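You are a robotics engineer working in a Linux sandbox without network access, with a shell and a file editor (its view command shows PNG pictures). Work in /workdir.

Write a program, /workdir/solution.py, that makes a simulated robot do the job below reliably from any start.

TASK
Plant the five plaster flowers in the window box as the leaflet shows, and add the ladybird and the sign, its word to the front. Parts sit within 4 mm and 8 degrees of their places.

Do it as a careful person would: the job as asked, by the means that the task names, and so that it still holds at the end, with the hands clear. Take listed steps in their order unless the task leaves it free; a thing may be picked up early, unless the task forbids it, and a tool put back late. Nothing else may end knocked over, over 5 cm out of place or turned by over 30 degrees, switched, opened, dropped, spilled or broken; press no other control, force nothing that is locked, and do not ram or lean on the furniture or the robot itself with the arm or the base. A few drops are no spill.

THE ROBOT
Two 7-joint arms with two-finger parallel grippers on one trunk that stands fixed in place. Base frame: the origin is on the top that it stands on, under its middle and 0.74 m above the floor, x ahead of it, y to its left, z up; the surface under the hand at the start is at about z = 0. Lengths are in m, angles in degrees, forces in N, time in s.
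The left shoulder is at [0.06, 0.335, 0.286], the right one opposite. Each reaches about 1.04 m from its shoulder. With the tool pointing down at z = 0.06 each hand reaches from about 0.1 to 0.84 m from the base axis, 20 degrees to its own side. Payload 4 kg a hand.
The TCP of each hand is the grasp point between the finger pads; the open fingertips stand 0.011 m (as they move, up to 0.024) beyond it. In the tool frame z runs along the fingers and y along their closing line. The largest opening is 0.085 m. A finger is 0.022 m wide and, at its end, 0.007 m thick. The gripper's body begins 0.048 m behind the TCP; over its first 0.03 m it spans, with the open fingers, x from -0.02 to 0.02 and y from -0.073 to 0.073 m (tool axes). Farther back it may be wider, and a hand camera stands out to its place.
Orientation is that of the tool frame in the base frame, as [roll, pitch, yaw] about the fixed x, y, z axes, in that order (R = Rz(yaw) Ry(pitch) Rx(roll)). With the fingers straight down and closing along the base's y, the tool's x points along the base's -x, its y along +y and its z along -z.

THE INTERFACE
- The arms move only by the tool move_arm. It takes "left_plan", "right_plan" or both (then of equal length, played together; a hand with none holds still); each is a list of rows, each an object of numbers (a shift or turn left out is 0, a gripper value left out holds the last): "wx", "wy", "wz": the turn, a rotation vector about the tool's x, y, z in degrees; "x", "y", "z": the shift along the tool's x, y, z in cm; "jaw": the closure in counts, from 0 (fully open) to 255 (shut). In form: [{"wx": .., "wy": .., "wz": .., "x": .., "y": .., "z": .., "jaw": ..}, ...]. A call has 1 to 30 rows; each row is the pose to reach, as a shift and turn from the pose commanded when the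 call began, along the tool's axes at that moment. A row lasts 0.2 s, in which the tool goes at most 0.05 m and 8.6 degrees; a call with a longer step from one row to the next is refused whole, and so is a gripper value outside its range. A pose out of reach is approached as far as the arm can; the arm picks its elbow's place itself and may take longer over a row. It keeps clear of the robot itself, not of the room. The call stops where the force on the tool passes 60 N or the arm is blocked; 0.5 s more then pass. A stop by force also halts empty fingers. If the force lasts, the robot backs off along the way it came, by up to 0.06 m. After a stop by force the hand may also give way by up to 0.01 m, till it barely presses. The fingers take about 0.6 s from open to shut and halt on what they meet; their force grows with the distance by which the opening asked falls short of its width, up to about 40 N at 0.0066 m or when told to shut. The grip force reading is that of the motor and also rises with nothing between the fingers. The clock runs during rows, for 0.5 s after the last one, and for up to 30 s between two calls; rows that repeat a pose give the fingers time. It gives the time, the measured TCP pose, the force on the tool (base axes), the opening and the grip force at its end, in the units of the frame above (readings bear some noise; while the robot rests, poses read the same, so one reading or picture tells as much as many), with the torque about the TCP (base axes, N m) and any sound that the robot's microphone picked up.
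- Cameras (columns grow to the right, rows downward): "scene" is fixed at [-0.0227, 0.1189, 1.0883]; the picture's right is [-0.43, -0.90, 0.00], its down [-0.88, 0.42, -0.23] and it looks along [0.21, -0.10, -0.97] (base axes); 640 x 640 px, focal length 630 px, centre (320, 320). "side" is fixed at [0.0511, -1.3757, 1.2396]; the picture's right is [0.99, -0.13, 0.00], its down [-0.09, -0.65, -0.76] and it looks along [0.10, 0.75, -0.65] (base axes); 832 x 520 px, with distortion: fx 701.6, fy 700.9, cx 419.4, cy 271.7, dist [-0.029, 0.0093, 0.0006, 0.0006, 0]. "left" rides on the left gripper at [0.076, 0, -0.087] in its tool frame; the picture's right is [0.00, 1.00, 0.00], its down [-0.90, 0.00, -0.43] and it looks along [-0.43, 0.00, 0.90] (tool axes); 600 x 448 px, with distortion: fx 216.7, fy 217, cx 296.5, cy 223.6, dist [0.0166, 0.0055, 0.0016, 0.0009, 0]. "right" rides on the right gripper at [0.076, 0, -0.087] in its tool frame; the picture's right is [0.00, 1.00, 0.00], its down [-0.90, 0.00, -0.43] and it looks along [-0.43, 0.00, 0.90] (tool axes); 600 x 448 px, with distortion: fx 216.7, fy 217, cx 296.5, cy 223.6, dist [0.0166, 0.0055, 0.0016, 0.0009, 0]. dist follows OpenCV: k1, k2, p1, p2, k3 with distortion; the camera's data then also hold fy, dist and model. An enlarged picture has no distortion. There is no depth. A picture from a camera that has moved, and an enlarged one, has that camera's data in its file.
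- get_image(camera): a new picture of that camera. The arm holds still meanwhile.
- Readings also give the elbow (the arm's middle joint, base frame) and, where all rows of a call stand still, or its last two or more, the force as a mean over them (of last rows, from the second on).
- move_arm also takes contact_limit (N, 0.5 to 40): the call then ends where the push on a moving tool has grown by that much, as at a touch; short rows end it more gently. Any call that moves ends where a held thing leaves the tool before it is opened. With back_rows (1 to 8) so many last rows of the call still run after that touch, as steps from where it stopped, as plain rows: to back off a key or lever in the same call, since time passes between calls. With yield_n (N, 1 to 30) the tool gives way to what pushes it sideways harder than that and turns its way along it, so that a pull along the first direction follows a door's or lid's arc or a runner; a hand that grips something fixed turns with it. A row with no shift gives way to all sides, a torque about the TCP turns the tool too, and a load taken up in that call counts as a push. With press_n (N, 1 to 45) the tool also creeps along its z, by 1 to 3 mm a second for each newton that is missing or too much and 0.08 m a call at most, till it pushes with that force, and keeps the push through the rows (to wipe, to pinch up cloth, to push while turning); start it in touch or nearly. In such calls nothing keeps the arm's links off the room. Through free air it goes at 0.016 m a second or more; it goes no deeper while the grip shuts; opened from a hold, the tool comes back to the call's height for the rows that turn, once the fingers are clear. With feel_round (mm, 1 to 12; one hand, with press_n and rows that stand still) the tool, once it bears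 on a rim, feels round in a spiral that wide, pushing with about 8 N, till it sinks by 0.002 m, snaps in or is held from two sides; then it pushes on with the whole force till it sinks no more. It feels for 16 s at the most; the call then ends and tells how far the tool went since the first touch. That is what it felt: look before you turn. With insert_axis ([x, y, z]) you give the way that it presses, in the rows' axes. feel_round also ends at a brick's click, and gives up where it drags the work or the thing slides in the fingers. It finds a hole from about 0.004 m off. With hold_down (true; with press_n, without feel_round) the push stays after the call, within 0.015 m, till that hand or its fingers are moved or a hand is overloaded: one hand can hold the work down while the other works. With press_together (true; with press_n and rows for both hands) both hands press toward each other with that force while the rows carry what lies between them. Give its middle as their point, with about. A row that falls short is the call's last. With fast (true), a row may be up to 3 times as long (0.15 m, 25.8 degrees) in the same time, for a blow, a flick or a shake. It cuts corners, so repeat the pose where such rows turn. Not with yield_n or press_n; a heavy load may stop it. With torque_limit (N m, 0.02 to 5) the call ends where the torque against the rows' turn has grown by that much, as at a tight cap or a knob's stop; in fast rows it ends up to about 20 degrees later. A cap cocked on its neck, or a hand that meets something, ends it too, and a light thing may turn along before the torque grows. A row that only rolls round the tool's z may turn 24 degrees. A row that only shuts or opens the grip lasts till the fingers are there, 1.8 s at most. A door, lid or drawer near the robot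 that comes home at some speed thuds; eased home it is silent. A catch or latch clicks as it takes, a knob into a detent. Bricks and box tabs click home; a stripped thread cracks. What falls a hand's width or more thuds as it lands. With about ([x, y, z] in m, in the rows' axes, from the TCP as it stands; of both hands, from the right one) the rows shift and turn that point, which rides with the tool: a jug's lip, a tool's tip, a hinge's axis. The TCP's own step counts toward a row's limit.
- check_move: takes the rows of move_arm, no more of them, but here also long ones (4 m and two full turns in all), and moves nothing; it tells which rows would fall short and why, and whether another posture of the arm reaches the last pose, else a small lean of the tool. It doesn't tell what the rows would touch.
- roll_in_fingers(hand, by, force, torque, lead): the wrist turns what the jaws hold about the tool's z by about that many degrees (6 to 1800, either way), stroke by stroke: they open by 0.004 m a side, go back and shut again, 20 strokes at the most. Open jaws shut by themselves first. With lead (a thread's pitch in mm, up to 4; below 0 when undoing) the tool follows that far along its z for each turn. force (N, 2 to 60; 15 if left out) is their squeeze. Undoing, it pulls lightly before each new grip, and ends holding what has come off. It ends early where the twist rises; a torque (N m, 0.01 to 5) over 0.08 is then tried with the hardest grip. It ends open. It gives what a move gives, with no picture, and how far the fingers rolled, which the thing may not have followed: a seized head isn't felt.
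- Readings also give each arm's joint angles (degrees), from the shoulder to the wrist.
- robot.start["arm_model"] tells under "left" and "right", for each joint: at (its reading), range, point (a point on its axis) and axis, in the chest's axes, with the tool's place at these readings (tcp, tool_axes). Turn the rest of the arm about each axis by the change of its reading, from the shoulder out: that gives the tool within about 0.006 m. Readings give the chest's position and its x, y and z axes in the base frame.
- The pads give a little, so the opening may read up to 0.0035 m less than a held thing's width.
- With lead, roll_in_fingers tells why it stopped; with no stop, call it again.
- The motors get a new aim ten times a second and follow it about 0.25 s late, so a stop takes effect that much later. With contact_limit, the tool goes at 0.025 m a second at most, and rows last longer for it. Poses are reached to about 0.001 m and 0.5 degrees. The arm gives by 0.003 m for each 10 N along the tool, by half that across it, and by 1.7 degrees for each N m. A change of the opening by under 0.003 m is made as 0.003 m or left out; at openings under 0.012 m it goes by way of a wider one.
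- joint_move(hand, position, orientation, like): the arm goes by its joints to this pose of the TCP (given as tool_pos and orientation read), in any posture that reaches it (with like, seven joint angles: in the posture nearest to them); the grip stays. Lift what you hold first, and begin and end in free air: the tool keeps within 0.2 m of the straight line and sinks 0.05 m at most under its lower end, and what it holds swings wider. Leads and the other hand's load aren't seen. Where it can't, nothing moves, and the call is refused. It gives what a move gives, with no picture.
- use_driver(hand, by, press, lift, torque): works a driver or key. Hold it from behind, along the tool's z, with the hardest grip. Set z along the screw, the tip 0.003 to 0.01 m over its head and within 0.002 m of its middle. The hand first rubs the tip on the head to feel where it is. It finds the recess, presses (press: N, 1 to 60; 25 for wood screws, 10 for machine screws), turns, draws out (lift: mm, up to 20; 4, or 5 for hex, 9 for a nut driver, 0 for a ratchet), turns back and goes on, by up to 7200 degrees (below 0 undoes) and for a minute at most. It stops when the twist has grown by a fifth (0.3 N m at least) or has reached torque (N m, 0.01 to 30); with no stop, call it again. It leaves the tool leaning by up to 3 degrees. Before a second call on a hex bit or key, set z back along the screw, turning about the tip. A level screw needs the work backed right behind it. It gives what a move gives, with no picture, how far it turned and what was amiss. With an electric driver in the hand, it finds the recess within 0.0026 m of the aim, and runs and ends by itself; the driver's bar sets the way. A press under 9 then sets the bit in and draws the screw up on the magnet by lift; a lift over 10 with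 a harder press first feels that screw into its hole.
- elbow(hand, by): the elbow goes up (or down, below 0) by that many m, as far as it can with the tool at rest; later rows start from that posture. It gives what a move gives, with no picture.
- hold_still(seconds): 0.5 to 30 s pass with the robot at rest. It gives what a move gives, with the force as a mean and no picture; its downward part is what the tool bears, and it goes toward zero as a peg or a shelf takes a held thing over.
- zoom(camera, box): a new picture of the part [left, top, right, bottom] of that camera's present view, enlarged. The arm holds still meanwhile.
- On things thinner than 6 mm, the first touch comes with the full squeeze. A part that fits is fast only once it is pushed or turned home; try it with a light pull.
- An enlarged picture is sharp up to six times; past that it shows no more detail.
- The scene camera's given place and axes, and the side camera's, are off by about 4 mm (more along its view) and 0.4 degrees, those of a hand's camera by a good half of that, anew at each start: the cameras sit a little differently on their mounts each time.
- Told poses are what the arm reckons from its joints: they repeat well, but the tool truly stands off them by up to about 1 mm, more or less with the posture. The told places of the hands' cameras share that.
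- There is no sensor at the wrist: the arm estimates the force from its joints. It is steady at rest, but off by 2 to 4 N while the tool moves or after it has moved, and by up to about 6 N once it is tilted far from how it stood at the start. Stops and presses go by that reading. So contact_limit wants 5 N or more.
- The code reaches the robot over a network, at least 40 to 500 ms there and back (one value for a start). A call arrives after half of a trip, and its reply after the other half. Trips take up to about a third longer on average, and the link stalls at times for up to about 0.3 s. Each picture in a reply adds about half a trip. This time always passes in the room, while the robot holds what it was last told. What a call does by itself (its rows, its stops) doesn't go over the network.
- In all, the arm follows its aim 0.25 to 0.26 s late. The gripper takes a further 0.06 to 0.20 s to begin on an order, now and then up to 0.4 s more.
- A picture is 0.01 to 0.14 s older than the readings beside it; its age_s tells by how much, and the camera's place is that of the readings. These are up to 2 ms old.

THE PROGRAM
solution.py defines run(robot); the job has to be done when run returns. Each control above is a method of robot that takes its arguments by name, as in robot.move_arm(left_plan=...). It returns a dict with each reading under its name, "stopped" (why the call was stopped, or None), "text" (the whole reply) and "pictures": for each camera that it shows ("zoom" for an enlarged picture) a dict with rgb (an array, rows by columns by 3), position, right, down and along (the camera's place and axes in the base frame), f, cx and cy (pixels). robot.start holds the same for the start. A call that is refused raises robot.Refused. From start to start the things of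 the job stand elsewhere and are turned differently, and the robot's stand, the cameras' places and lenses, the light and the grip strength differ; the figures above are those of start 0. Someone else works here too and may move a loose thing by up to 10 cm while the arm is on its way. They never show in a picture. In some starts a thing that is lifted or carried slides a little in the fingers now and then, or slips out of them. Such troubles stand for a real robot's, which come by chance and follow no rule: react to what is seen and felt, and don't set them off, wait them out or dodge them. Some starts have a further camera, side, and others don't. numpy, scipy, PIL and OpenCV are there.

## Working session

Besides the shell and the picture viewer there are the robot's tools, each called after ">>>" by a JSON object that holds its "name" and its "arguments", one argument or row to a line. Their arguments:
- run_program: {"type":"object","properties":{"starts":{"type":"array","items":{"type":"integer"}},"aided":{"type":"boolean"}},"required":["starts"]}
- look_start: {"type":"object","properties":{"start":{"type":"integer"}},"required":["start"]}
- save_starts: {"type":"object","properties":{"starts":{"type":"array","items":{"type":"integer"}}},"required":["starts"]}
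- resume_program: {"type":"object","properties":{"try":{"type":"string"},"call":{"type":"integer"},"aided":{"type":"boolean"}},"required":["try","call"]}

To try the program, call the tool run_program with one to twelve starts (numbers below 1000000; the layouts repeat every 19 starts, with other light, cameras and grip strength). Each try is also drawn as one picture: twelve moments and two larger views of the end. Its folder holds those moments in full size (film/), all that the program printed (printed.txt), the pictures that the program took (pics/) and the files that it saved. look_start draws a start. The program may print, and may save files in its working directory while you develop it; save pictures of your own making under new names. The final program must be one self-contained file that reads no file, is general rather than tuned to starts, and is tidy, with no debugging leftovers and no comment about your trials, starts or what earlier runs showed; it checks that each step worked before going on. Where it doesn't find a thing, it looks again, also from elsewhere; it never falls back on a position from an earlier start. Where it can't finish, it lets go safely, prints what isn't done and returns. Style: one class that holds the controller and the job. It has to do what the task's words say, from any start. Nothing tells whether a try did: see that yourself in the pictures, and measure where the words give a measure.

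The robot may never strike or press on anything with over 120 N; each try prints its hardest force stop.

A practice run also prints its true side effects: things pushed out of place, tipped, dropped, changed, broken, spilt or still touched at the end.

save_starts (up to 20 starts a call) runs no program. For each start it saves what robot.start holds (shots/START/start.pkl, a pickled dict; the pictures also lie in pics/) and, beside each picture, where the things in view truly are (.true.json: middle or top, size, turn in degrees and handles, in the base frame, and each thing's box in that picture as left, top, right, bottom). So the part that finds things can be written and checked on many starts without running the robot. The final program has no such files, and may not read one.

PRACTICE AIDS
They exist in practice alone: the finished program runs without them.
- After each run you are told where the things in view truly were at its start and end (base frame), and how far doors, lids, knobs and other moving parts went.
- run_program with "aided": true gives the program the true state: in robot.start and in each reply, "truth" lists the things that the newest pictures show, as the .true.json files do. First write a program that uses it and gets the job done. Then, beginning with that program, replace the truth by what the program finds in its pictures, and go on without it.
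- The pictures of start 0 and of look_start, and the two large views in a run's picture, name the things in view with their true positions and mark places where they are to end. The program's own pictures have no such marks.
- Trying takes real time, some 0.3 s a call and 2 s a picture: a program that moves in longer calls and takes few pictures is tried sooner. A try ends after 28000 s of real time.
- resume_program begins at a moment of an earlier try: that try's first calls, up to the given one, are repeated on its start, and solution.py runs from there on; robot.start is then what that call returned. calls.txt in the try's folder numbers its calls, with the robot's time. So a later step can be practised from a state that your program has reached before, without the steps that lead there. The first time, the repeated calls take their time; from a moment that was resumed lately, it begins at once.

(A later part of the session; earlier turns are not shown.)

>>> {"name": "run_program", "arguments": {
  "starts": [6]
}}

```text
start 6: the program ran to its end; ended at 1010 s after 599 calls; force stops 0; side effects: none; picture: runs/009_start6/film.png
truly, at the start (base frame, m): plaster planter middle [0.365, 0.036, 0.023], turned -91.0 degrees; short stem middle [0.32, 0.322, 0.052], turned -79.0 degrees; leaf pair middle [0.48, 0.028, 0.007], turned 19.0 degrees; yellow daisy head middle [0.155, 0.036, 0.011], turned -17.0 degrees; medium stem middle [0.42, 0.305, 0.065], turned -79.0 degrees; leaf pair middle [0.474, 0.133, 0.007], turned 165.0 degrees; purple bud head middle [0.408, -0.195, 0.012], turned 173.0 degrees; long stem middle [0.407, 0.374, 0.078], turned -79.0 degrees; leaf pair middle [0.234, -0.259, 0.007], turned 31.0 degrees; red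 rose head middle [0.22, -0.178, 0.012], turned 139.0 degrees; medium stem middle [0.358, 0.365, 0.065], turned -79.0 degrees; leaf pair middle [0.165, -0.077, 0.007], turned -128.0 degrees; blue star flower head middle [0.471, -0.316, 0.011], turned 57.0 degrees; short stem middle [0.371, 0.296, 0.052], turned -79.0 degrees; leaf pair middle [0.164, 0.153, 0.007], turned -32.0 degrees; pink daisy head middle [0.586, -0.282, 0.011], turned -94.0 degrees
truly, at the end (base frame, m): plaster planter middle [0.365, 0.036, 0.023], turned -91.0 degrees; short stem middle [0.315, 0.419, 0.024], turned 164.0 degrees; leaf pair middle [0.48, 0.028, 0.007], turned 19.0 degrees; yellow daisy head middle [0.155, 0.036, 0.011], turned -17.0 degrees; medium stem middle [0.436, 0.218, 0.008], turned 139.0 degrees; leaf pair middle [0.474, 0.133, 0.007], turned 165.0 degrees; purple bud head middle [0.408, -0.195, 0.012], turned 173.0 degrees; long stem middle [0.381, 0.51, 0.007], turned -59.0 degrees; leaf pair middle [0.234, -0.259, 0.007], turned 31.0 degrees; red rose head middle [0.22, -0.178, 0.012], turned 139.0 degrees; medium stem middle [0.357, 0.362, 0.065], turned -62.0 degrees; leaf pair middle [0.165, -0.077, 0.007], turned -128.0 degrees; blue star flower head middle [0.471, -0.316, 0.011], turned 57.0 degrees; short stem middle [0.371, 0.294, 0.052], turned -78.0 degrees; leaf pair middle [0.164, 0.153, 0.007], turned -32.0 degrees; pink daisy head middle [0.586, -0.282, 0.011], turned -94.0 degrees
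 in
162 293s long stem: it did not go in
168 302s long stem: it did not go in
174 311s long stem: it did not go in
180 320s long stem: it did not go in
186 329s long stem: it did not go in
192 338s long stem: it did not go in
198 346s long stem: it did not go in
204 355s long stem: it did not go in
210 364s long stem: it did not go in
216 373s long stem: it did not go in
222 382s long stem: it did not go in
228 391s long stem: it did not go in
252 435s medium stem: it did not go in
258 444s medium stem: it did not go in
264 453s medium stem: it did not go in
270 462s medium stem: it did not go in
276 472s medium stem: it did not go in
282 481s medium stem: it did not go in
288 491s medium stem: it did not go in
294 500s medium stem: it did not go in
300 509s medium stem: it did not go in
306 519s medium stem: it did not go in
312 528s medium stem: it did not go in
318 538s medium stem: it did not go in
342 582s medium stem: it did not go in
348 591s medium stem: it did not go in
354 600s medium stem: it did not go in
360 610s medium stem: it did not go in
366 619s medium stem: it did not go in
372 628s medium stem: it did not go in
378 637s medium stem: it did not go in
384 646s medium stem: it did not go in
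390 656s medium stem: it did not go in
396 665s medium stem: it did not go in
402 674s medium stem: it did not go in
408 684s medium stem: it did not go in
432 730s short stem: it did not go in
438 739s short stem: it did not go in
444 748s short stem: it did not go in
450 758s short stem: it did not go in
456 767s short stem: it did not go in
462 776s short stem: it did not go in
468 785s short stem: it did not go in
474 794s short stem: it did not go in
480 804s short stem: it did not go in
486 813s short stem: it did not go in
492 823s short stem: it did not go in
498 832s short stem: it did not go in
523 884s short stem: it did not go in
529 893s short stem: it did not go in
535 902s short stem: it did not go in
541 912s short stem: it did not go in
547 921s short stem: it did not go in
553 931s short stem: it did not go in
559 940s short stem: it did not go in
565 950s short stem: it did not go in
571 959s short stem: it did not go in
577 969s short stem: it did not go in
583 978s short stem: it did not go in
589 988s short stem: it did not go in
599 1010s Not in place: sign, long stem, medium stem, medium stem, short stem, short stem, leaf pair, leaf pair, leaf pair, leaf pair, leaf pair, yellow daisy, pink daisy, purple bud, blue star, red rose
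```

```bash
cd /workdir && cut -c1-260 runs/009_start6/log.txt | head -110
```

```text
   0    0.0 walls (np.float64(0.7520000000000008), np.float64(0.5280000000000011))
   0    0.0 spot planter True [359.9 40.2 0.0 y-90.9 lean0.0]
   0    0.0 spot rack True [337.7 328.9 0.0 y-79.1 lean0.0]
   1    8.1     jm r [ 255.8 -529.3  359.9] [179.9, 0.2, -0.1] q [-46  -4  -1 101   0  84  46] F [3.6, 0.2, -0.7] w 85.3 0.0
   2   10.8     jm l [382.   39.4 240. ] [-180.0, -0.2, -177.2] q [ 40  21  -3  94   1  66 134] F [1.5, -1.3, 1.9] w 85.3 0.1
   4   16.4     jm l [382.2  39.8 239.9] [179.8, -0.1, -87.1] q [41 21 -2 94  0 66 45] F [2.1, -0.9, 0.6] w 85.3 0.1
   6   22.0     jm l [382.2  39.6 240. ] [179.9, 0.1, 3.0] q [ 42  21   0  94   0  66 -45] F [1.4, -0.4, 1.0] w 85.3 0.0
   8   27.5     jm l [381.8  39.5 239.8] [179.9, 0.0, 93.0] q [  44   20    2   94   -1   65 -134] F [1.7, 1.2, 1.2] w 85.3 0.1
   9   27.5 calibrated left 4 (3.1 -2.1 2.8 | 0.2 0.0 -0.0) [365.1 35.7 0.0 y-90.6 lean0.0]
  10   36.5     jm l [334.2 388.  360.2] [179.8, -0.2, 0.2] q [ -9  -5   3 101   0  83  12] F [1.0, -0.9, 0.7] w 85.3 0.1
  11   41.8     jm r [386.6  35.4 240. ] [-179.8, -0.1, -177.0] q [ 48  28  -1  82   0  70 135] F [3.7, -1.6, 0.7] w 85.3 0.0
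  13   47.5     jm r [387.   35.6 239.7] [-179.8, 0.0, 93.4] q [47 28 -1 82  0 70 45] F [1.7, 1.6, 0.1] w 85.3 0.0
  15   53.0     jm r [387.2  35.2 240. ] [-179.8, 0.1, 3.4] q [ 48  28   0  83   0  70 -44] F [1.5, -1.1, 1.4] w 85.3 0.0
  17   58.6     jm r [386.7  35.5 239.8] [180.0, 0.1, -86.8] q [  48   28    1   83    0   70 -134] F [1.6, -1.0, 2.0] w 85.3 0.0
  18   58.6 calibrated right 4 (-0.8 1.0 -0.3 | -0.0 -0.0 -0.0) [365.1 36.3 0.0 y-90.8 lean0.0]
  19   69.4     jm r [ 256.2 -530.1  359.7] [-179.9, 0.0, -0.1] q [-41  -4   4 101   0  84  45] F [1.3, -1.5, -0.2] w 85.3 0.1
  21   69.4 spot rack True [342.5 325.0 0.0 y-79.0 lean0.0]
  34   69.4 scan scene ['ladybird[345.3 -203.0 -0.0 y-86.9 lean0.0]', 'yellow daisy[155.4 36.3 0.0 y43.4 lean0.0]', 'purple bud[405.4 -194.8 -0.0 y172.6 lean0.0]', 'red rose[220.6 -175.3 0.0 y139.0 lean0.0]', 'blue star[471.4 -315.8 -0.0 y-14.7 lean0.0]', 'pin
  34   69.4 ===== ladybird x 88 cpu 12
  34   69.4 plan 1.12 ('right', '[345.3 -202.9 27.7 y3.1 lean0.0]', 'w 31 tight 0.00')
  35   85.3     jm r [ 345.6 -202.4  212.9] [179.8, -0.1, 3.0] q [ 21   8  -3 117   1  55 -22] F [1.7, 1.0, 0.8] w 85.3 0.1
  36   87.4     mv r [ 344.4 -203.1   97.2] [-179.8, 0.0, 3.4] q [ 23  21   0 128   0  30 -20] F [-0.1, -0.5, -1.2] w 85.3 0.1 right joints allow a turn about the tool's z of: [230.0, -270.0]
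  37   87.4 measure ladybird True [346.5 -204.0 -0.0 y-87.4 lean0.0] (1.1 1.2 0.0 | 0.0 0.0 -0.6) [0.97, 0.97, 0.96, 0.42]
  38   89.2     jaw r [ 344.5 -203.1   97.4] [-179.8, 0.0, 3.4] q [ 23  21   0 128   0  30 -20] F [0.0, -0.5, -1.2] w 45.2 0.1 right joints allow a turn about the tool's z of: [230.0, -270.0]
  39   93.0     feel r [ 346.7 -204.    27.6] [-179.8, 0.1, 2.4] q [ 23  33   0 131   0  16 -20] F [1.3, -1.3, -0.3] w 45.2 0.0 right joints allow a turn about the tool's z of: [230.0, -270.0]
  40   94.7     jaw r [ 346.7 -204.    27.6] [-179.8, 0.1, 2.4] q [ 23  33   0 131   0  16 -20] F [1.2, -1.3, -0.2] w 30.7 32.2 right joints allow a turn about the tool's z of: [230.0, -270.0]
  41   95.7     mv r [ 347.1 -204.6   37.8] [-179.8, 0.1, 2.4] q [ 23  31   0 131   0  18 -20] F [1.0, 0.1, -1.1] w 30.7 32.1 right joints allow a turn about the tool's z of: [230.0, -270.0]
  42   96.9     mv r [ 345.8 -202.8   98.1] [179.8, 0.0, 2.4] q [ 24  21   0 128   0  31 -22] F [1.2, -0.7, -1.6] w 30.7 32.5 right joints allow a turn about the tool's z of: [230.0, -270.0]
  42   96.9 plan 0.80 ('right', '[334.5 -51.1 67.6 y-0.9 lean0.2]', 'w 31 tight 0.77')
  43   98.7     mv r [ 346.2 -203.3  212.6] [179.7, 0.1, 2.4] q [ 24   8   0 117   0  55 -22] F [1.5, -0.7, 1.1] w 30.7 32.4 right joints allow a turn about the tool's z of: [160.0, -200.0]
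  44  100.7     jm r [334.2 -50.9 212.3] [-179.8, 0.2, -0.7] q [ 44  17  -2 105   0  58 -46] F [1.3, -2.7, -0.1] w 30.7 32.0
  45  102.4     mv r [334.8 -51.9 138.7] [-179.7, 0.1, -1.2] q [ 44  24  -2 112   1  45 -47] F [0.8, -1.8, -0.6] w 30.7 31.7 right joints allow a turn about the tool's z of: [200.0, -290.0]
  46  102.4 load (0.8 0.8 -1.6 | 0.2 0.1 0.1) tool axes (-0.7 -0.8 -1.6 | -0.1 -0.2 0.1) [0.98]
  46  102.4 place [334.3 -51.7 39.3 y-90.7 lean0.0] planter [365.1 36.4 0.0 y-90.7 lean0.0] rel (0.6 -0.0 -0.7 | 0.0 0.0 0.1) [1.0, 1.0]
  47  106.0     feel r [335.1 -51.6  79.9] [-179.7, 0.1, -1.2] q [ 44  30  -2 115   1  34 -47] F [1.4, -0.7, -0.2] w 30.7 32.4 right joints allow a turn about the tool's z of: [190.0, -280.0]
  48  108.5     feel r [334.6 -51.   70.4] [179.8, 0.1, -0.7] q [ 44  32  -1 115   1  33 -47] F [2.0, -1.7, 0.0] w 30.7 32.1 right joints allow a turn about the tool's z of: [190.0, -280.0] stopped in row 10 (right hand): the force on the tool changed by as mu
  48  108.5 LOWER True off (0.2 0.9 1.9 | 0.2 -0.3 0.2) early 0.0
  49  108.5 stands True [0.4]
  50  109.8     jaw r [334.6 -50.9  70.4] [179.7, 0.1, -0.7] q [ 44  32  -1 115   1  33 -47] F [2.0, -1.3, 0.0] w 44.7 0.2 right joints allow a turn about the tool's z of: [190.0, -280.0]
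  51  110.9     mv r [334.5 -50.1  79.9] [179.7, 0.1, -0.7] q [ 44  31  -1 115   1  35 -47] F [2.2, -1.0, -0.9] w 44.7 0.1 right joints allow a turn about the tool's z of: [190.0, -280.0]
  52  112.2     mv r [334.4 -51.2 139.9] [-179.8, 0.1, -0.7] q [ 44  24  -2 111   1  45 -46] F [2.5, -0.4, -1.0] w 44.7 0.1 right joints allow a turn about the tool's z of: [200.0, -290.0]
  53  112.2 measure ladybird True [334.2 -51.6 39.3 y-91.4 lean0.0] (-0.1 -0.2 -0.0 | 0.0 0.0 -0.7) [0.99, 0.99, 0.99, 0.47]
  53  112.2 done ladybird (0.6 -0.3 -0.7 | 0.0 0.0 -0.7)
  53  112.2 ===== sign x -60 cpu 15
  53  112.2 plan 2.72 ('left', '[272.4 311.4 59.7 y11.0 lean15.0]', 'w 64 tight 1.00')
  54  114.4     mv r [333.7 -51.7 207. ] [-179.8, 0.1, -0.7] q [ 44  18  -2 105   0  57 -46] F [2.4, -0.2, 1.2] w 44.7 0.0 right joints allow a turn about the tool's z of: [140.0, -290.0]
  55  119.8     jm r [ 255.3 -529.7  360.3] [179.9, 0.0, -0.2] q [-41  -5   4 101   0  84  45] F [1.5, -0.2, -0.5] w 44.7 0.0
  56  121.8     jm l [287.7 314.1 223.8] [-179.8, 15.2, 10.8] q [ -2   7  -3 118  -3  70 -10] F [0.6, 0.2, 1.4] w 85.3 0.1
  57  123.4     mv l [287.2 314.4 153. ] [-180.0, 14.8, 11.3] q [  0  14   0 126  -4  54  -9] F [-0.1, 0.1, 0.8] w 85.3 0.1 left joints allow a turn about the tool's z of: [290.0, -180.0]
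  58  123.4 measure sign True [270.8 311.4 23.0 y-78.6 lean0.0] (-0.3 0.5 0.0 | 0.0 0.0 0.4) [0.87, 0.85, 0.84]
  59  125.0     jaw l [287.2 314.5 153.1] [-180.0, 14.8, 11.3] q [  0  14   0 126  -3  54  -9] F [-0.1, 0.1, 0.8] w 77.1 0.0 left joints allow a turn about the tool's z of: [290.0, -180.0]
  60  130.0     feel l [273.6 311.2  59.8] [-179.9, 14.8, 11.4] q [  0  28  -1 135  -5  32  -7] F [0.2, 0.1, 1.2] w 77.1 0.0 left joints allow a turn about the tool's z of: [290.0, -260.0]
  61  131.7     jaw l [273.7 311.3  60.1] [179.6, 14.9, 11.2] q [ -1  28  -1 135  -5  32  -7] F [0.4, 0.2, 0.8] w 63.5 32.3 left joints allow a turn about the tool's z of: [290.0, -260.0]
  62  133.2     mv l [273.5 311.4  94.5] [179.6, 14.9, 11.2] q [ -1  22  -1 133  -5  40  -7] F [1.0, 1.0, 1.2] w 63.5 32.8 left joints allow a turn about the tool's z of: [290.0, -260.0]
  63  134.6     mv l [288.8 315.3 152.6] [-179.9, 15.1, 11.5] q [  0  15   0 126  -3  55  -9] F [0.2, -0.1, 1.3] w 63.5 32.1 left joints allow a turn about the tool's z of: [290.0, -260.0]
  63  134.6 plan 0.31 ('left', '[332.9 96.1 65.1 y-0.9 lean14.9]', 'w 64 tight 0.28')
  64  136.1     mv l [288.5 315.1 225.2] [-179.9, 15.1, 11.4] q [  0   7   0 118  -3  70 -10] F [1.1, -0.4, 0.4] w 63.5 32.4 left joints allow a turn about the tool's z of: [190.0, -170.0]
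  65  138.3     jm l [348.4  95.3 224.5] [179.6, 15.0, -0.8] q [ 31  22  -2  96  -8  74 -29] F [0.1, -0.2, -0.2] w 63.5 32.7
  66  140.2     mv l [348.2  97.3 140.5] [179.6, 15.0, -0.8] q [ 30  29  -2 104  -8  60 -27] F [1.4, -0.6, 0.5] w 63.5 32.5 left joints allow a turn about the tool's z of: [280.0, -210.0]
  67  140.2 load (-0.5 -2.9 -1.2 | -2.7 -0.0 -0.2) tool axes (0.6 0.5 -1.7 | -0.1 2.7 -0.2) [0.93, 0.92, 0.91, 0.92, 0.91]
  67  140.2 place [330.2 95.4 28.5 y-90.7 lean0.0] planter [365.1 35.0 0.0 y-90.7 lean0.0] rel (1.4 0.1 0.5 | -0.0 -0.0 -0.0) [1.0]
  68  143.8     feel l [333.9  97.3  83.9] [179.5, 12.0, -0.8] q [ 33  32  -1 112  -9  46 -27] F [-0.2, 0.1, 0.8] w 63.5 32.1 left joints allow a turn about the tool's z of: [280.0, -210.0]
  69  145.9     feel l [334.8  93.5  76. ] [179.5, 12.0, -0.8] q [ 34  34  -1 111  -9  45 -27] F [-0.2, 0.0, 2.5] w 63.5 32.2 left joints allow a turn about the tool's z of: [280.0, -210.0] stopped in row 7 (left hand): the force on the tool changed by as much
  69  145.9 LOWER False off (0.7 1.0 8.9 | 0.2 -0.1 -0.2) early 0.0
  70  146.9     mv l [334.5  93.3  83.8] [179.5, 12.0, -0.8] q [ 34  33  -1 111  -9  46 -27] F [-0.3, 0.2, 0.8] w 63.5 32.3 left joints allow a turn about the tool's z of: [280.0, -210.0]
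  71  148.4     mv l [347.3  94.7 143.2] [179.9, 12.3, -0.2] q [ 33  28   0 105  -8  58 -28] F [0.9, -1.0, 0.8] w 63.5 32.4 left joints allow a turn about the tool's z of: [280.0, -210.0]
  71  148.4 ** sign: it did not go in
  71  148.4 plan 0.19 ('left', '[333.9 94.2 66.6 y-0.6 lean12.2]', 'w 64 tight 0.17')
  72  149.4     mv l [345.9  94.7 141.6] [179.4, 12.4, -0.8] q [ 33  27  -1 106  -8  57 -28] F [0.6, -0.1, 0.5] w 63.5 32.2 left joints allow a turn about the tool's z of: [280.0, -210.0]
  73  149.4 load (-0.1 -0.3 -0.3 | -0.1 -0.0 0.2) tool axes (0.1 0.1 -0.3 | 0.0 0.1 0.2) [0.91]
  73  149.4 place [330.0 95.5 28.6 y-90.7 lean0.0] planter [364.9 35.1 0.0 y-90.7 lean0.0] rel (-0.1 -0.2 0.6 | -0.0 -0.0 -0.0) [1.0]
  74  153.0     feel l [334.9  96.4  84.4] [179.4, 11.9, -0.8] q [ 33  32  -1 112  -9  46 -27] F [0.4, -0.1, 1.2] w 63.5 32.5 left joints allow a turn about the tool's z of: [280.0, -210.0]
  75  155.1     feel l [334.2  93.8  76. ] [179.5, 11.9, -0.8] q [ 34  34  -1 112  -9  45 -27] F [1.2, -0.8, 2.0] w 63.5 32.6 left joints allow a turn about the tool's z of: [280.0, -210.0] stopped in row 8 (left hand): the force on the tool changed by as much
  75  155.1 LOWER False off (0.4 0.3 8.5 | 0.1 -0.1 0.0) early 0.0
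  76  156.2     mv l [333.7  94.1  84.5] [180.0, 11.8, -0.7] q [ 34  32  -1 111  -8  46 -28] F [1.0, -1.2, 0.2] w 63.5 32.5 left joints allow a turn about the tool's z of: [280.0, -210.0]
  77  157.6     mv l [346.8  95.1 142.8] [179.5, 11.9, -0.9] q [ 33  27  -1 106  -8  57 -28] F [1.0, -0.8, 0.9] w 63.5 32.1 left joints allow a turn about the tool's z of: [280.0, -210.0]
  77  157.6 ** sign: it did not go in
  77  157.6 plan 0.18 ('left', '[333.9 94.2 66.9 y-0.8 lean12.0]', 'w 64 tight 0.16')
  78  158.7     mv l [346.9  93.8 142.4] [179.5, 12.4, -0.9] q [ 33  28  -1 105  -8  58 -28] F [1.4, -0.5, 0.3] w 63.5 32.3 left joints allow a turn about the tool's z of: [280.0, -210.0]
  79  158.7 load (0.0 0.0 0.0 | 0.2 -0.1 -0.0) tool axes (0.1 0.0 -0.0 | 0.1 -0.2 -0.0) [0.91]
  79  158.7 place [329.9 95.4 28.5 y-90.8 lean0.0] planter [364.7 35.0 0.0 y-90.8 lean0.0] rel (0.1 -0.1 0.5 | -0.0 -0.0 -0.1) [1.0]
  80  162.3     feel l [334.3  96.4  84.8] [179.5, 12.0, -0.9] q [ 33  32  -1 112  -9  46 -27] F [0.2, -0.3, 1.2] w 63.5 32.0 left joints allow a turn about the tool's z of: [280.0, -210.0]
  81  164.5     feel l [334.   93.8  76.1] [179.6, 12.3, -0.9] q [ 33  34  -2 111  -9  45 -27] F [0.8, -0.1, 2.7] w 63.5 32.5 left joints allow a turn about the tool's z of: [280.0, -210.0] stopped in row 7 (left hand): the force on the tool changed by as much
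  81  164.5 LOWER False off (0.3 0.0 8.8 | -0.0 -0.1 -0.1) early 0.0
  82  165.6     mv l [333.6  94.1  84.3] [179.6, 12.3, -0.9] q [ 34  33  -1 111  -9  47 -27] F [0.8, -0.1, 0.5] w 63.5 32.1 left joints allow a turn about the tool's z of: [280.0, -210.0]
  83  167.0     mv l [346.6  94.  143.4] [180.0, 12.1, -0.8] q [ 33  27  -1 106  -7  58 -29] F [0.7, 0.4, 0.9] w 63.5 32.3 left joints allow a turn about the tool's z of: [280.0, -210.0]
  83  167.0 ** sign: it did not go in
  83  167.0 plan 0.17 ('left', '[333.9 94.1 66.8 y-0.8 lean12.2]', 'w 64 tight 0.16')
  84  168.1     mv l [346.3  94.  142. ] [180.0, 12.1, -0.8] q [ 33  28  -1 106  -7  57 -28] F [0.7, 0.4, 1.1] w 63.5 32.5 left joints allow a turn about the tool's z of: [280.0, -210.0]
  85  168.1 load (0.0 0.0 -0.0 | 0.0 -0.0 0.1) tool axes (0.0 0.0 -0.0 | 0.1 -0.0 0.1) [0.91]
  85  168.1 place [330.3 95.6 28.5 y-90.7 lean0.0] planter [365.2 35.2 0.0 y-90.7 lean0.0] rel (-0.2 0.4 0.5 | -0.0 0.0 0.1) [1.0]
  86  171.6     feel l [334.9  97.   84.5] [179.5, 12.2, -0.9] q [ 33  33  -2 111  -9  46 -27] F [0.5, -1.2, 0.9] w 63.5 32.3 left joints allow a turn about the tool's z of: [280.0, -210.0]
  87  173.8     feel l [334.5  94.   75.8] [179.5, 12.7, -0.4] q [ 33  34  -2 111  -9  46 -27] F [-0.7, -0.8, 0.8] w 63.5 32.1 left joints allow a turn about the tool's z of: [280.0, -210.0] stopped in row 7 (left hand): the force on the tool changed by as muc
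  87  173.8 LOWER False off (0.4 -0.2 8.4 | -0.4 -0.3 0.5) early 0.0
  88  174.8     mv l [334.7  93.6  84.5] [179.5, 12.6, -0.4] q [ 33  33  -2 111  -9  47 -27] F [0.3, 0.1, -0.3] w 63.5 32.4 left joints allow a turn about the tool's z of: [280.0, -210.0]
  89  176.0     mv l [346.9  94.4 143.3] [179.9, 12.4, -0.9] q [ 33  28  -1 105  -8  58 -28] F [1.1, 0.3, 0.9] w 63.5 32.6 left joints allow a turn about the tool's z of: [280.0, -210.0]
  89  176.0 ** sign: it did not go in
  89  176.0 plan 0.17 ('left', '[334.4 94.2 66.9 y-0.8 lean12.3]', 'w 64 tight 0.16')
  90  177.1     mv l [347.7  94.3 141.9] [179.9, 12.4, -0.8] q [ 33  28  -1 105  -8  58 -28] F [1.0, 0.0, 1.0] w 63.5 32.2 left joints allow a turn about the tool's z of: [280.0, -210.0]
  91  177.1 load (-0.0 -0.0 0.0 | -0.1 0.0 0.1) tool axes (-0.0 0.0 0.0 | -0.0 0.1 0.1) [0.92]
  91  177.1 place [330.0 95.5 28.4 y-90.7 lean0.0] planter [364.9 35.1 0.0 y-90.7 lean0.0] rel (0.1 -0.2 0.4 | -0.0 -0.0 -0.0) [1.0]
  92  180.7     feel l [334.2  96.1  84.3] [179.9, 12.0, -0.8] q [ 34  32  -2 111  -8  46 -28] F [0.0, 0.3, 1.9] w 63.5 32.2 left joints allow a turn about the tool's z of: [280.0, -210.0]
  93  182.8     feel l [334.8  93.8  75.9] [179.4, 12.0, -1.0] q [ 33  34  -2 112  -9  45 -27] F [-0.7, 1.7, 3.1] w 63.5 32.3 left joints allow a turn about the tool's z of: [280.0, -210.0] stopped in row 7 (left hand): the force on the tool changed by as much
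  93  182.8 LOWER False off (0.5 0.8 8.7 | 0.2 -0.3 0.0) early 0.0
  94  183.8     mv l [334.2  94.1  84. ] [179.4, 12.0, -1.0] q [ 33  32  -2 111  -8  46 -28] F [-0.3, 0.7, 1.3] w 63.5 32.6 left joints allow a turn about the tool's z of: [280.0, -210.0]
  95  185.3     mv l [347.7  94.4 143.3] [179.8, 12.4, -0.9] q [ 32  28  -1 105  -8  58 -28] F [-0.1, -0.6, 0.4] w 63.5 32.3 left joints allow a turn about the tool's z of: [280.0, -210.0]
  95  185.3 ** sign: it did not go in
  95  185.3 plan 0.17 ('left', '[334.1 94.1 66.8 y-0.9 lean12.2]', 'w 64 tight 0.16')
  96  186.3     mv l [346.2  93.5 141.6] [179.8, 12.5, -0.9] q [ 33  28  -1 105  -8  58 -28] F [0.4, -0.5, 0.7] w 63.5 32.0 left joints allow a turn about the tool's z of: [280.0, -210.0]
  97  186.3 load (0.1 -0.0 -0.1 | -0.1 -0.1 0.0) tool axes (-0.0 -0.0 -0.1 | 0.1 0.1 0.0) [0.9]
```

```bash
cd /workdir && ls && wc -l src/* && cat src/a_base.py src/b_shapes.py
```

```text
a1.py
a2.py
a3.py
a4.py
a5.py
a6.py
a7.py
build.py
cal.pkl
cal14.pkl
e1.py
e2.py
e3.py
e4.py
e5.py
f1.txt
f2.txt
fake.py
grid.py
heads.pkl
ikfit.py
lady.pkl
m1.py
m2.py
m3.py
m4.py
m5.py
m6.py
m7.py
m8.py
mont.py
off.py
pics
runs
shots
show.py
solution.py
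src
start0
t1.py
t2.py
t3.py
t4.py
tab.py
v
vis.py
xlib.py
   91 src/a_base.py
  114 src/b_shapes.py
  290 src/c_vision.py
  168 src/d_arm.py
  566 src/e_job.py
   85 src/z_dev.py
 1314 total
"""Plant the plaster window box: ladybird and sign, then stems, leaf pairs and flower heads.

The hand cameras are calibrated on the box's rings. Every part is found by its colour, located by
fitting a solid model to its outline, measured again in the fingers together with its seat, and
checked after it has been let go. Lengths are in metres, except in the models (millimetres).
"""
from types import SimpleNamespace

import cv2
import numpy as np
from scipy.interpolate import CubicSpline
from scipy.ndimage import binary_erosion, gaussian_filter1d
from scipy.spatial import cKDTree
from scipy.spatial.distance import cdist
from scipy.spatial.transform import Rotation

MM = 1e-3
DEG = np.pi / 180
UP = np.array([0.0, 0.0, 1.0])
HANDS = ('left', 'right')
CRUISE = 0.185    # the height at which hand and load pass over everything that is planted
SPARE = 0.014     # how much wider than a part the jaws open
ENTRY = 0.005     # how far above its seat's mouth a part is lined up
# Where a hand can look from: a spot and the headings of its camera's side.
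LOOKOUTS = [('right', 0.3, -0.05, (0, -90, 180, 90)), ('right', 0.42, -0.3, (45, 135, -90)), ('left', 0.3, 0.1, (0, 90, 180, -90)),
            ('left', 0.36, 0.3, (0, -45, 180)), ('right', 0.12, -0.07, (45, 135)), ('left', 0.12, 0.07, (-45, -135)),
            ('right', 0.25, -0.52, (0, -90)), ('left', 0.28, 0.5, (0, 45))]
inv, norm = np.linalg.inv, np.linalg.norm


# ---------------------------------------------------------------- frames

def frame(x=0.0, y=0.0, z=0.0, yaw=0.0, pitch=0.0, roll=0.0):
    pose = np.eye(4)
    pose[:3, :3] = Rotation.from_euler('xyz', [roll, pitch, yaw], degrees=True).as_matrix()
    pose[:3, 3] = x, y, z
    return pose


def nudge(change):
    """The frame for a shift and a rotation vector, six numbers in all."""
    pose = np.eye(4)
    pose[:3, :3] = cv2.Rodrigues(np.array(change[3:6], float))[0]
    pose[:3, 3] = change[:3]
    return pose


def gap(start, end):
    """The shift and rotation vector from one frame to another, in the axes of the first."""
    step = inv(start) @ end
    return np.r_[step[:3, 3], Rotation.from_matrix(step[:3, :3]).as_rotvec()]


def carry(pose, points):
    return np.asarray(points) @ pose[:3, :3].T + pose[:3, 3]


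def raised(pose, height):
    return frame(z=height) @ pose


def heading(pose):
    return np.arctan2(pose[1, 0], pose[0, 0]) / DEG


def close(first, second, distance, angle):
    change = gap(first, second)
    return norm(change[:3]) < distance and norm(change[3:]) < angle * DEG


def nearest(poses, to):
    """The pose that is turned least against another."""
    return max(poses, key=lambda pose: np.trace(pose[:3, :3].T @ to[:3, :3]))


def halfway(start, end):
    return start @ nudge(gap(start, end) / 2)


def line(start, end, step):
    """Poses along the straight way from one to another, without the first."""
    change = gap(start, end)
    count = int(max(norm(change[:3]) / step, norm(change[3:]) / (6 * DEG))) + 1
    return [start @ nudge(change * k / count) for k in range(1, count + 1)]


def wrap(angle, period=360):
    return (angle + period / 2) % period - period / 2


# ---------------------------------------------------------------- models

def circle(radius, x=0.0, y=0.0):
    turn = np.arange(24) * 15 * DEG
    return np.c_[x + radius * np.cos(turn), y + radius * np.sin(turn)]


def oblong(length, width, x=0.0, y=0.0):
    return np.array([[1, 1], [-1, 1], [-1, -1], [1, -1]]) * [length / 2, width / 2] + [x, y]


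def all_round(values):
    """Values at equal angles, smoothly refined to one every six degrees."""
    values = list(values)
    return CubicSpline(np.linspace(0, 60, len(values) + 1), values + values[:1], bc_type='periodic')(np.arange(60))


def rosette(radii, fold=1):
    """A smooth outline from radii at equal angles, repeated fold times round the origin."""
    turn = np.arange(60) * 6 * DEG
    return all_round(list(radii) * fold)[:, None] * np.c_[np.cos(turn), np.sin(turn)]


def loft(material, outline, *levels):
    """An outline drawn up through levels, each a height or a (height, scale)."""
    levels = [level if isinstance(level, tuple) else (level, 1) for level in levels]
    return material, MM * np.array([np.c_[outline * scale, np.full(len(outline), z)] for z, scale in levels])


def thicken(rings, axis):
    """Put points between those of a loft, so that none is over 5 mm from the next."""
    rings = np.moveaxis(rings, axis, 0)
    rings = np.concatenate([rings, rings[:1]]) if axis else rings
    rows = [np.linspace(a, b, int(norm(a - b, axis=1).max() / 0.005) + 1, endpoint=False) for a, b in zip(rings, rings[1:])]
    return np.moveaxis(np.concatenate(rows + [rings[-1:]]), 0, axis)


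def solid(*pieces):
    """Lofts listed from the bottom up, with points all over their sides."""
    skin = np.vstack([thicken(thicken(rings, 0), 1).reshape(-1, 3) for _, rings in pieces])
    return SimpleNamespace(pieces=pieces, skin=skin, middle=(skin.min(0) + skin.max(0)) / 2)


def moved(shape, pose):
    """The pieces of a solid, set at a pose."""
    return [(material, carry(pose, rings)) for material, rings in shape.pieces]


def kind(name, colour, fold, pivot, reach, *pieces, foot=()):
    """A sort of part. It looks the same fold times in a turn, and is gripped at the height pivot with the
    fingertips reaching that much farther. Its foot is hidden while it stands in a socket."""
    return SimpleNamespace(name=name, colour=colour, fold=fold, pivot=pivot * MM, reach=reach * MM,
                           shape=solid(*foot, *pieces), shown=solid(*pieces))


def head(name, colour, fold, radii, *levels):
    return kind(name, colour, fold, 16, 9, loft('green', circle(12.4), (0, .92), 1, 11),
                loft(colour, rosette(radii, fold), 11, *levels))


def stem(name, length):
    return kind(name, 'green', 24, length - 13, 15, loft('green', circle(5), 32, 42.3), loft('green', circle(8), 42.3, 52.3),
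                loft('green', circle(5), 52.3, length - 1, (length, .8)), foot=[loft('green', circle(5), (0, .8), 1, 32)])


DAISY = [21.0, 20.8, 20.2, 18.3, 16.0, 15.0, 16.0, 18.3, 20.2, 20.8]
YELLOW = head('yellow daisy', 'yellow', 6, DAISY, 19, (21.7, .843))
PINK = head('pink daisy', 'pink', 6, DAISY, 19, (21.7, .843))
STAR = head('blue star', 'blue', 5, [15.0, 16.5, 19.2, 21.7, 19.2, 16.5, 15.0, 14.0, 13.5, 13.3, 13.5, 14.0], 20, (21.3, .927))
ROSE = head('red rose', 'red', 1,
            [18.1, 17.5, 17.2, 17.5, 18.3, 19.6, 21.0, 21.6, 21.6, 20.8, 19.3, 16.6, 15.2, 17.1, 19.6,
             20.7, 21.4, 21.3, 20.5, 19.4, 18.3, 17.6, 17.2, 17.4, 18.1, 19.5, 21.3, 21.7, 20.6, 19.3], 19.5, (20.5, .97))
BUD_TOP = all_round([23.9, 21.7, 22.8, 22.3, 21.4, 23.4, 21.7, 21.1, 22.2, 23.3])
BUD = head('purple bud', 'purple', 1,
           [17.9, 18.0, 18.4, 19.1, 20.2, 21.4, 22.0, 20.8, 19.4, 18.5, 18.1, 18.1, 18.6, 19.5, 20.6,
            21.7, 22.0, 21.2, 19.3, 17.1, 15.1, 14.6, 15.6, 19.8, 23.9, 22.1, 20.1, 19.4, 19.0, 18.1], BUD_TOP - 1, (BUD_TOP, .97))
SHORT, MEDIUM, LONG = stem('short stem', 88), stem('medium stem', 114), stem('long stem', 140)
BLADE = np.array([[8, 5], [11, 6.9], [15, 8], [19, 7.8], [23, 6.2], [26, 3.5], [28.2, 0]])
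BLADE = np.vstack([BLADE, BLADE[-2::-1] * [1, -1]])
LEAF = kind('leaf pair', 'green', 2, 8.5, 5.5, loft('green', circle(10.5), (0, .9), 1, 12.4, (13, .95)),
            loft('green', BLADE, 6.7, 11.1), loft('green', -BLADE, 6.7, 11.1))
SHELL = rosette([15.4, 15.7, 16.4, 16.9, 17.5, 17.0, 17.0, 18.1, 17.1, 16.2, 15.3, 15.2, 15.5, 16.0, 16.5, 16.9, 16.3, 15.7, 15.4, 15.2])
DOTS = [(2.3, -6.2, 5.3), (2.6, -6.8, -3.8), (2.6, 0.5, -8.3), (2.1, 5.6, 6.7), (2.1, 6.0, -1.2)]
LADYBIRD = kind('ladybird', 'red', 1, 10, 6, loft('black', SHELL, 0, 7), loft('red', SHELL, 7, 13, (15.3, .955), (18.5, .7)),
                *[loft('black', circle(*dot), 19.3) for dot in DOTS])
SIGN = kind('sign', 'white', 1, 29, 10,
            loft('white', oblong(63.5, 10), (12, (.843, 1)), (13.5, (.953, 1)), 17, 37, (40.5, (.953, 1)), (42, (.843, 1))),
            foot=[loft('white', oblong(50, 10), 0, 12)])

ROW = [-120, -60, 0, 60, 120]
PLANTER = solid(loft('clay', oblong(299, 110.6), 0, 40.5), loft('soil', oblong(289, 100.6), 40),
                loft('clay', oblong(53.3, 13.5, -60, -35.7), 40),
                *[loft('ring', circle(11.15, x, 22), 40) for x in ROW], *[loft('hole', circle(6.6, x, 22), 40) for x in ROW])
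PEG = solid(loft('white', circle(5), 0, 5, (6, .8)))
RACK = solid(loft('wood', oblong(140, 200), 0, 35))
POST = solid(loft('steel', circle(50), 0, 50), loft('steel', circle(32), 50, 80), loft('steel', oblong(180, 70, -20), 80, 100))

# What stands in the rack, and where.
BAYS = [(kind, frame(x * MM, y * MM, z * MM)) for kind, x, y, z in [
    (LONG, -35, 72, 8), (MEDIUM, -35, 22, 8), (MEDIUM, 35, 72, 8), (SHORT, 35, 22, 8), (SHORT, 0, -23.3, 8), (SIGN, 0, -73.5, 23)]]


def leaflet():
    """The steps in their order: the part, its place in the planter, how deep it goes in or on, and the stem it goes on."""
    def step(kind, x, y, z, depth, yaw=0, host=None):
        return SimpleNamespace(kind=kind, place=frame(x * MM, y * MM, z * MM, yaw), depth=depth * MM, host=host, part=None)

    lengths, heads = [88, 114, 140, 114, 88], [YELLOW, BUD, ROSE, STAR, PINK]
    stems = [step(kind, x, 22, 8, 32) for kind, x in zip([SHORT, MEDIUM, LONG, MEDIUM, SHORT], ROW)]
    return [step(LADYBIRD, 87.8, -29.6, 40, 6), step(SIGN, -60, -35.7, 28, 12), *[stems[k] for k in (2, 1, 3, 0, 4)],
            *[step(LEAF, ROW[k], 22, 60.3, lengths[k] - 52.3, 35, stems[k]) for k in (2, 1, 3, 0, 4)],
            *[step(heads[k], ROW[k], 22, lengths[k] - 3, 11, 0, stems[k]) for k in (0, 4, 1, 3, 2)]]
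```

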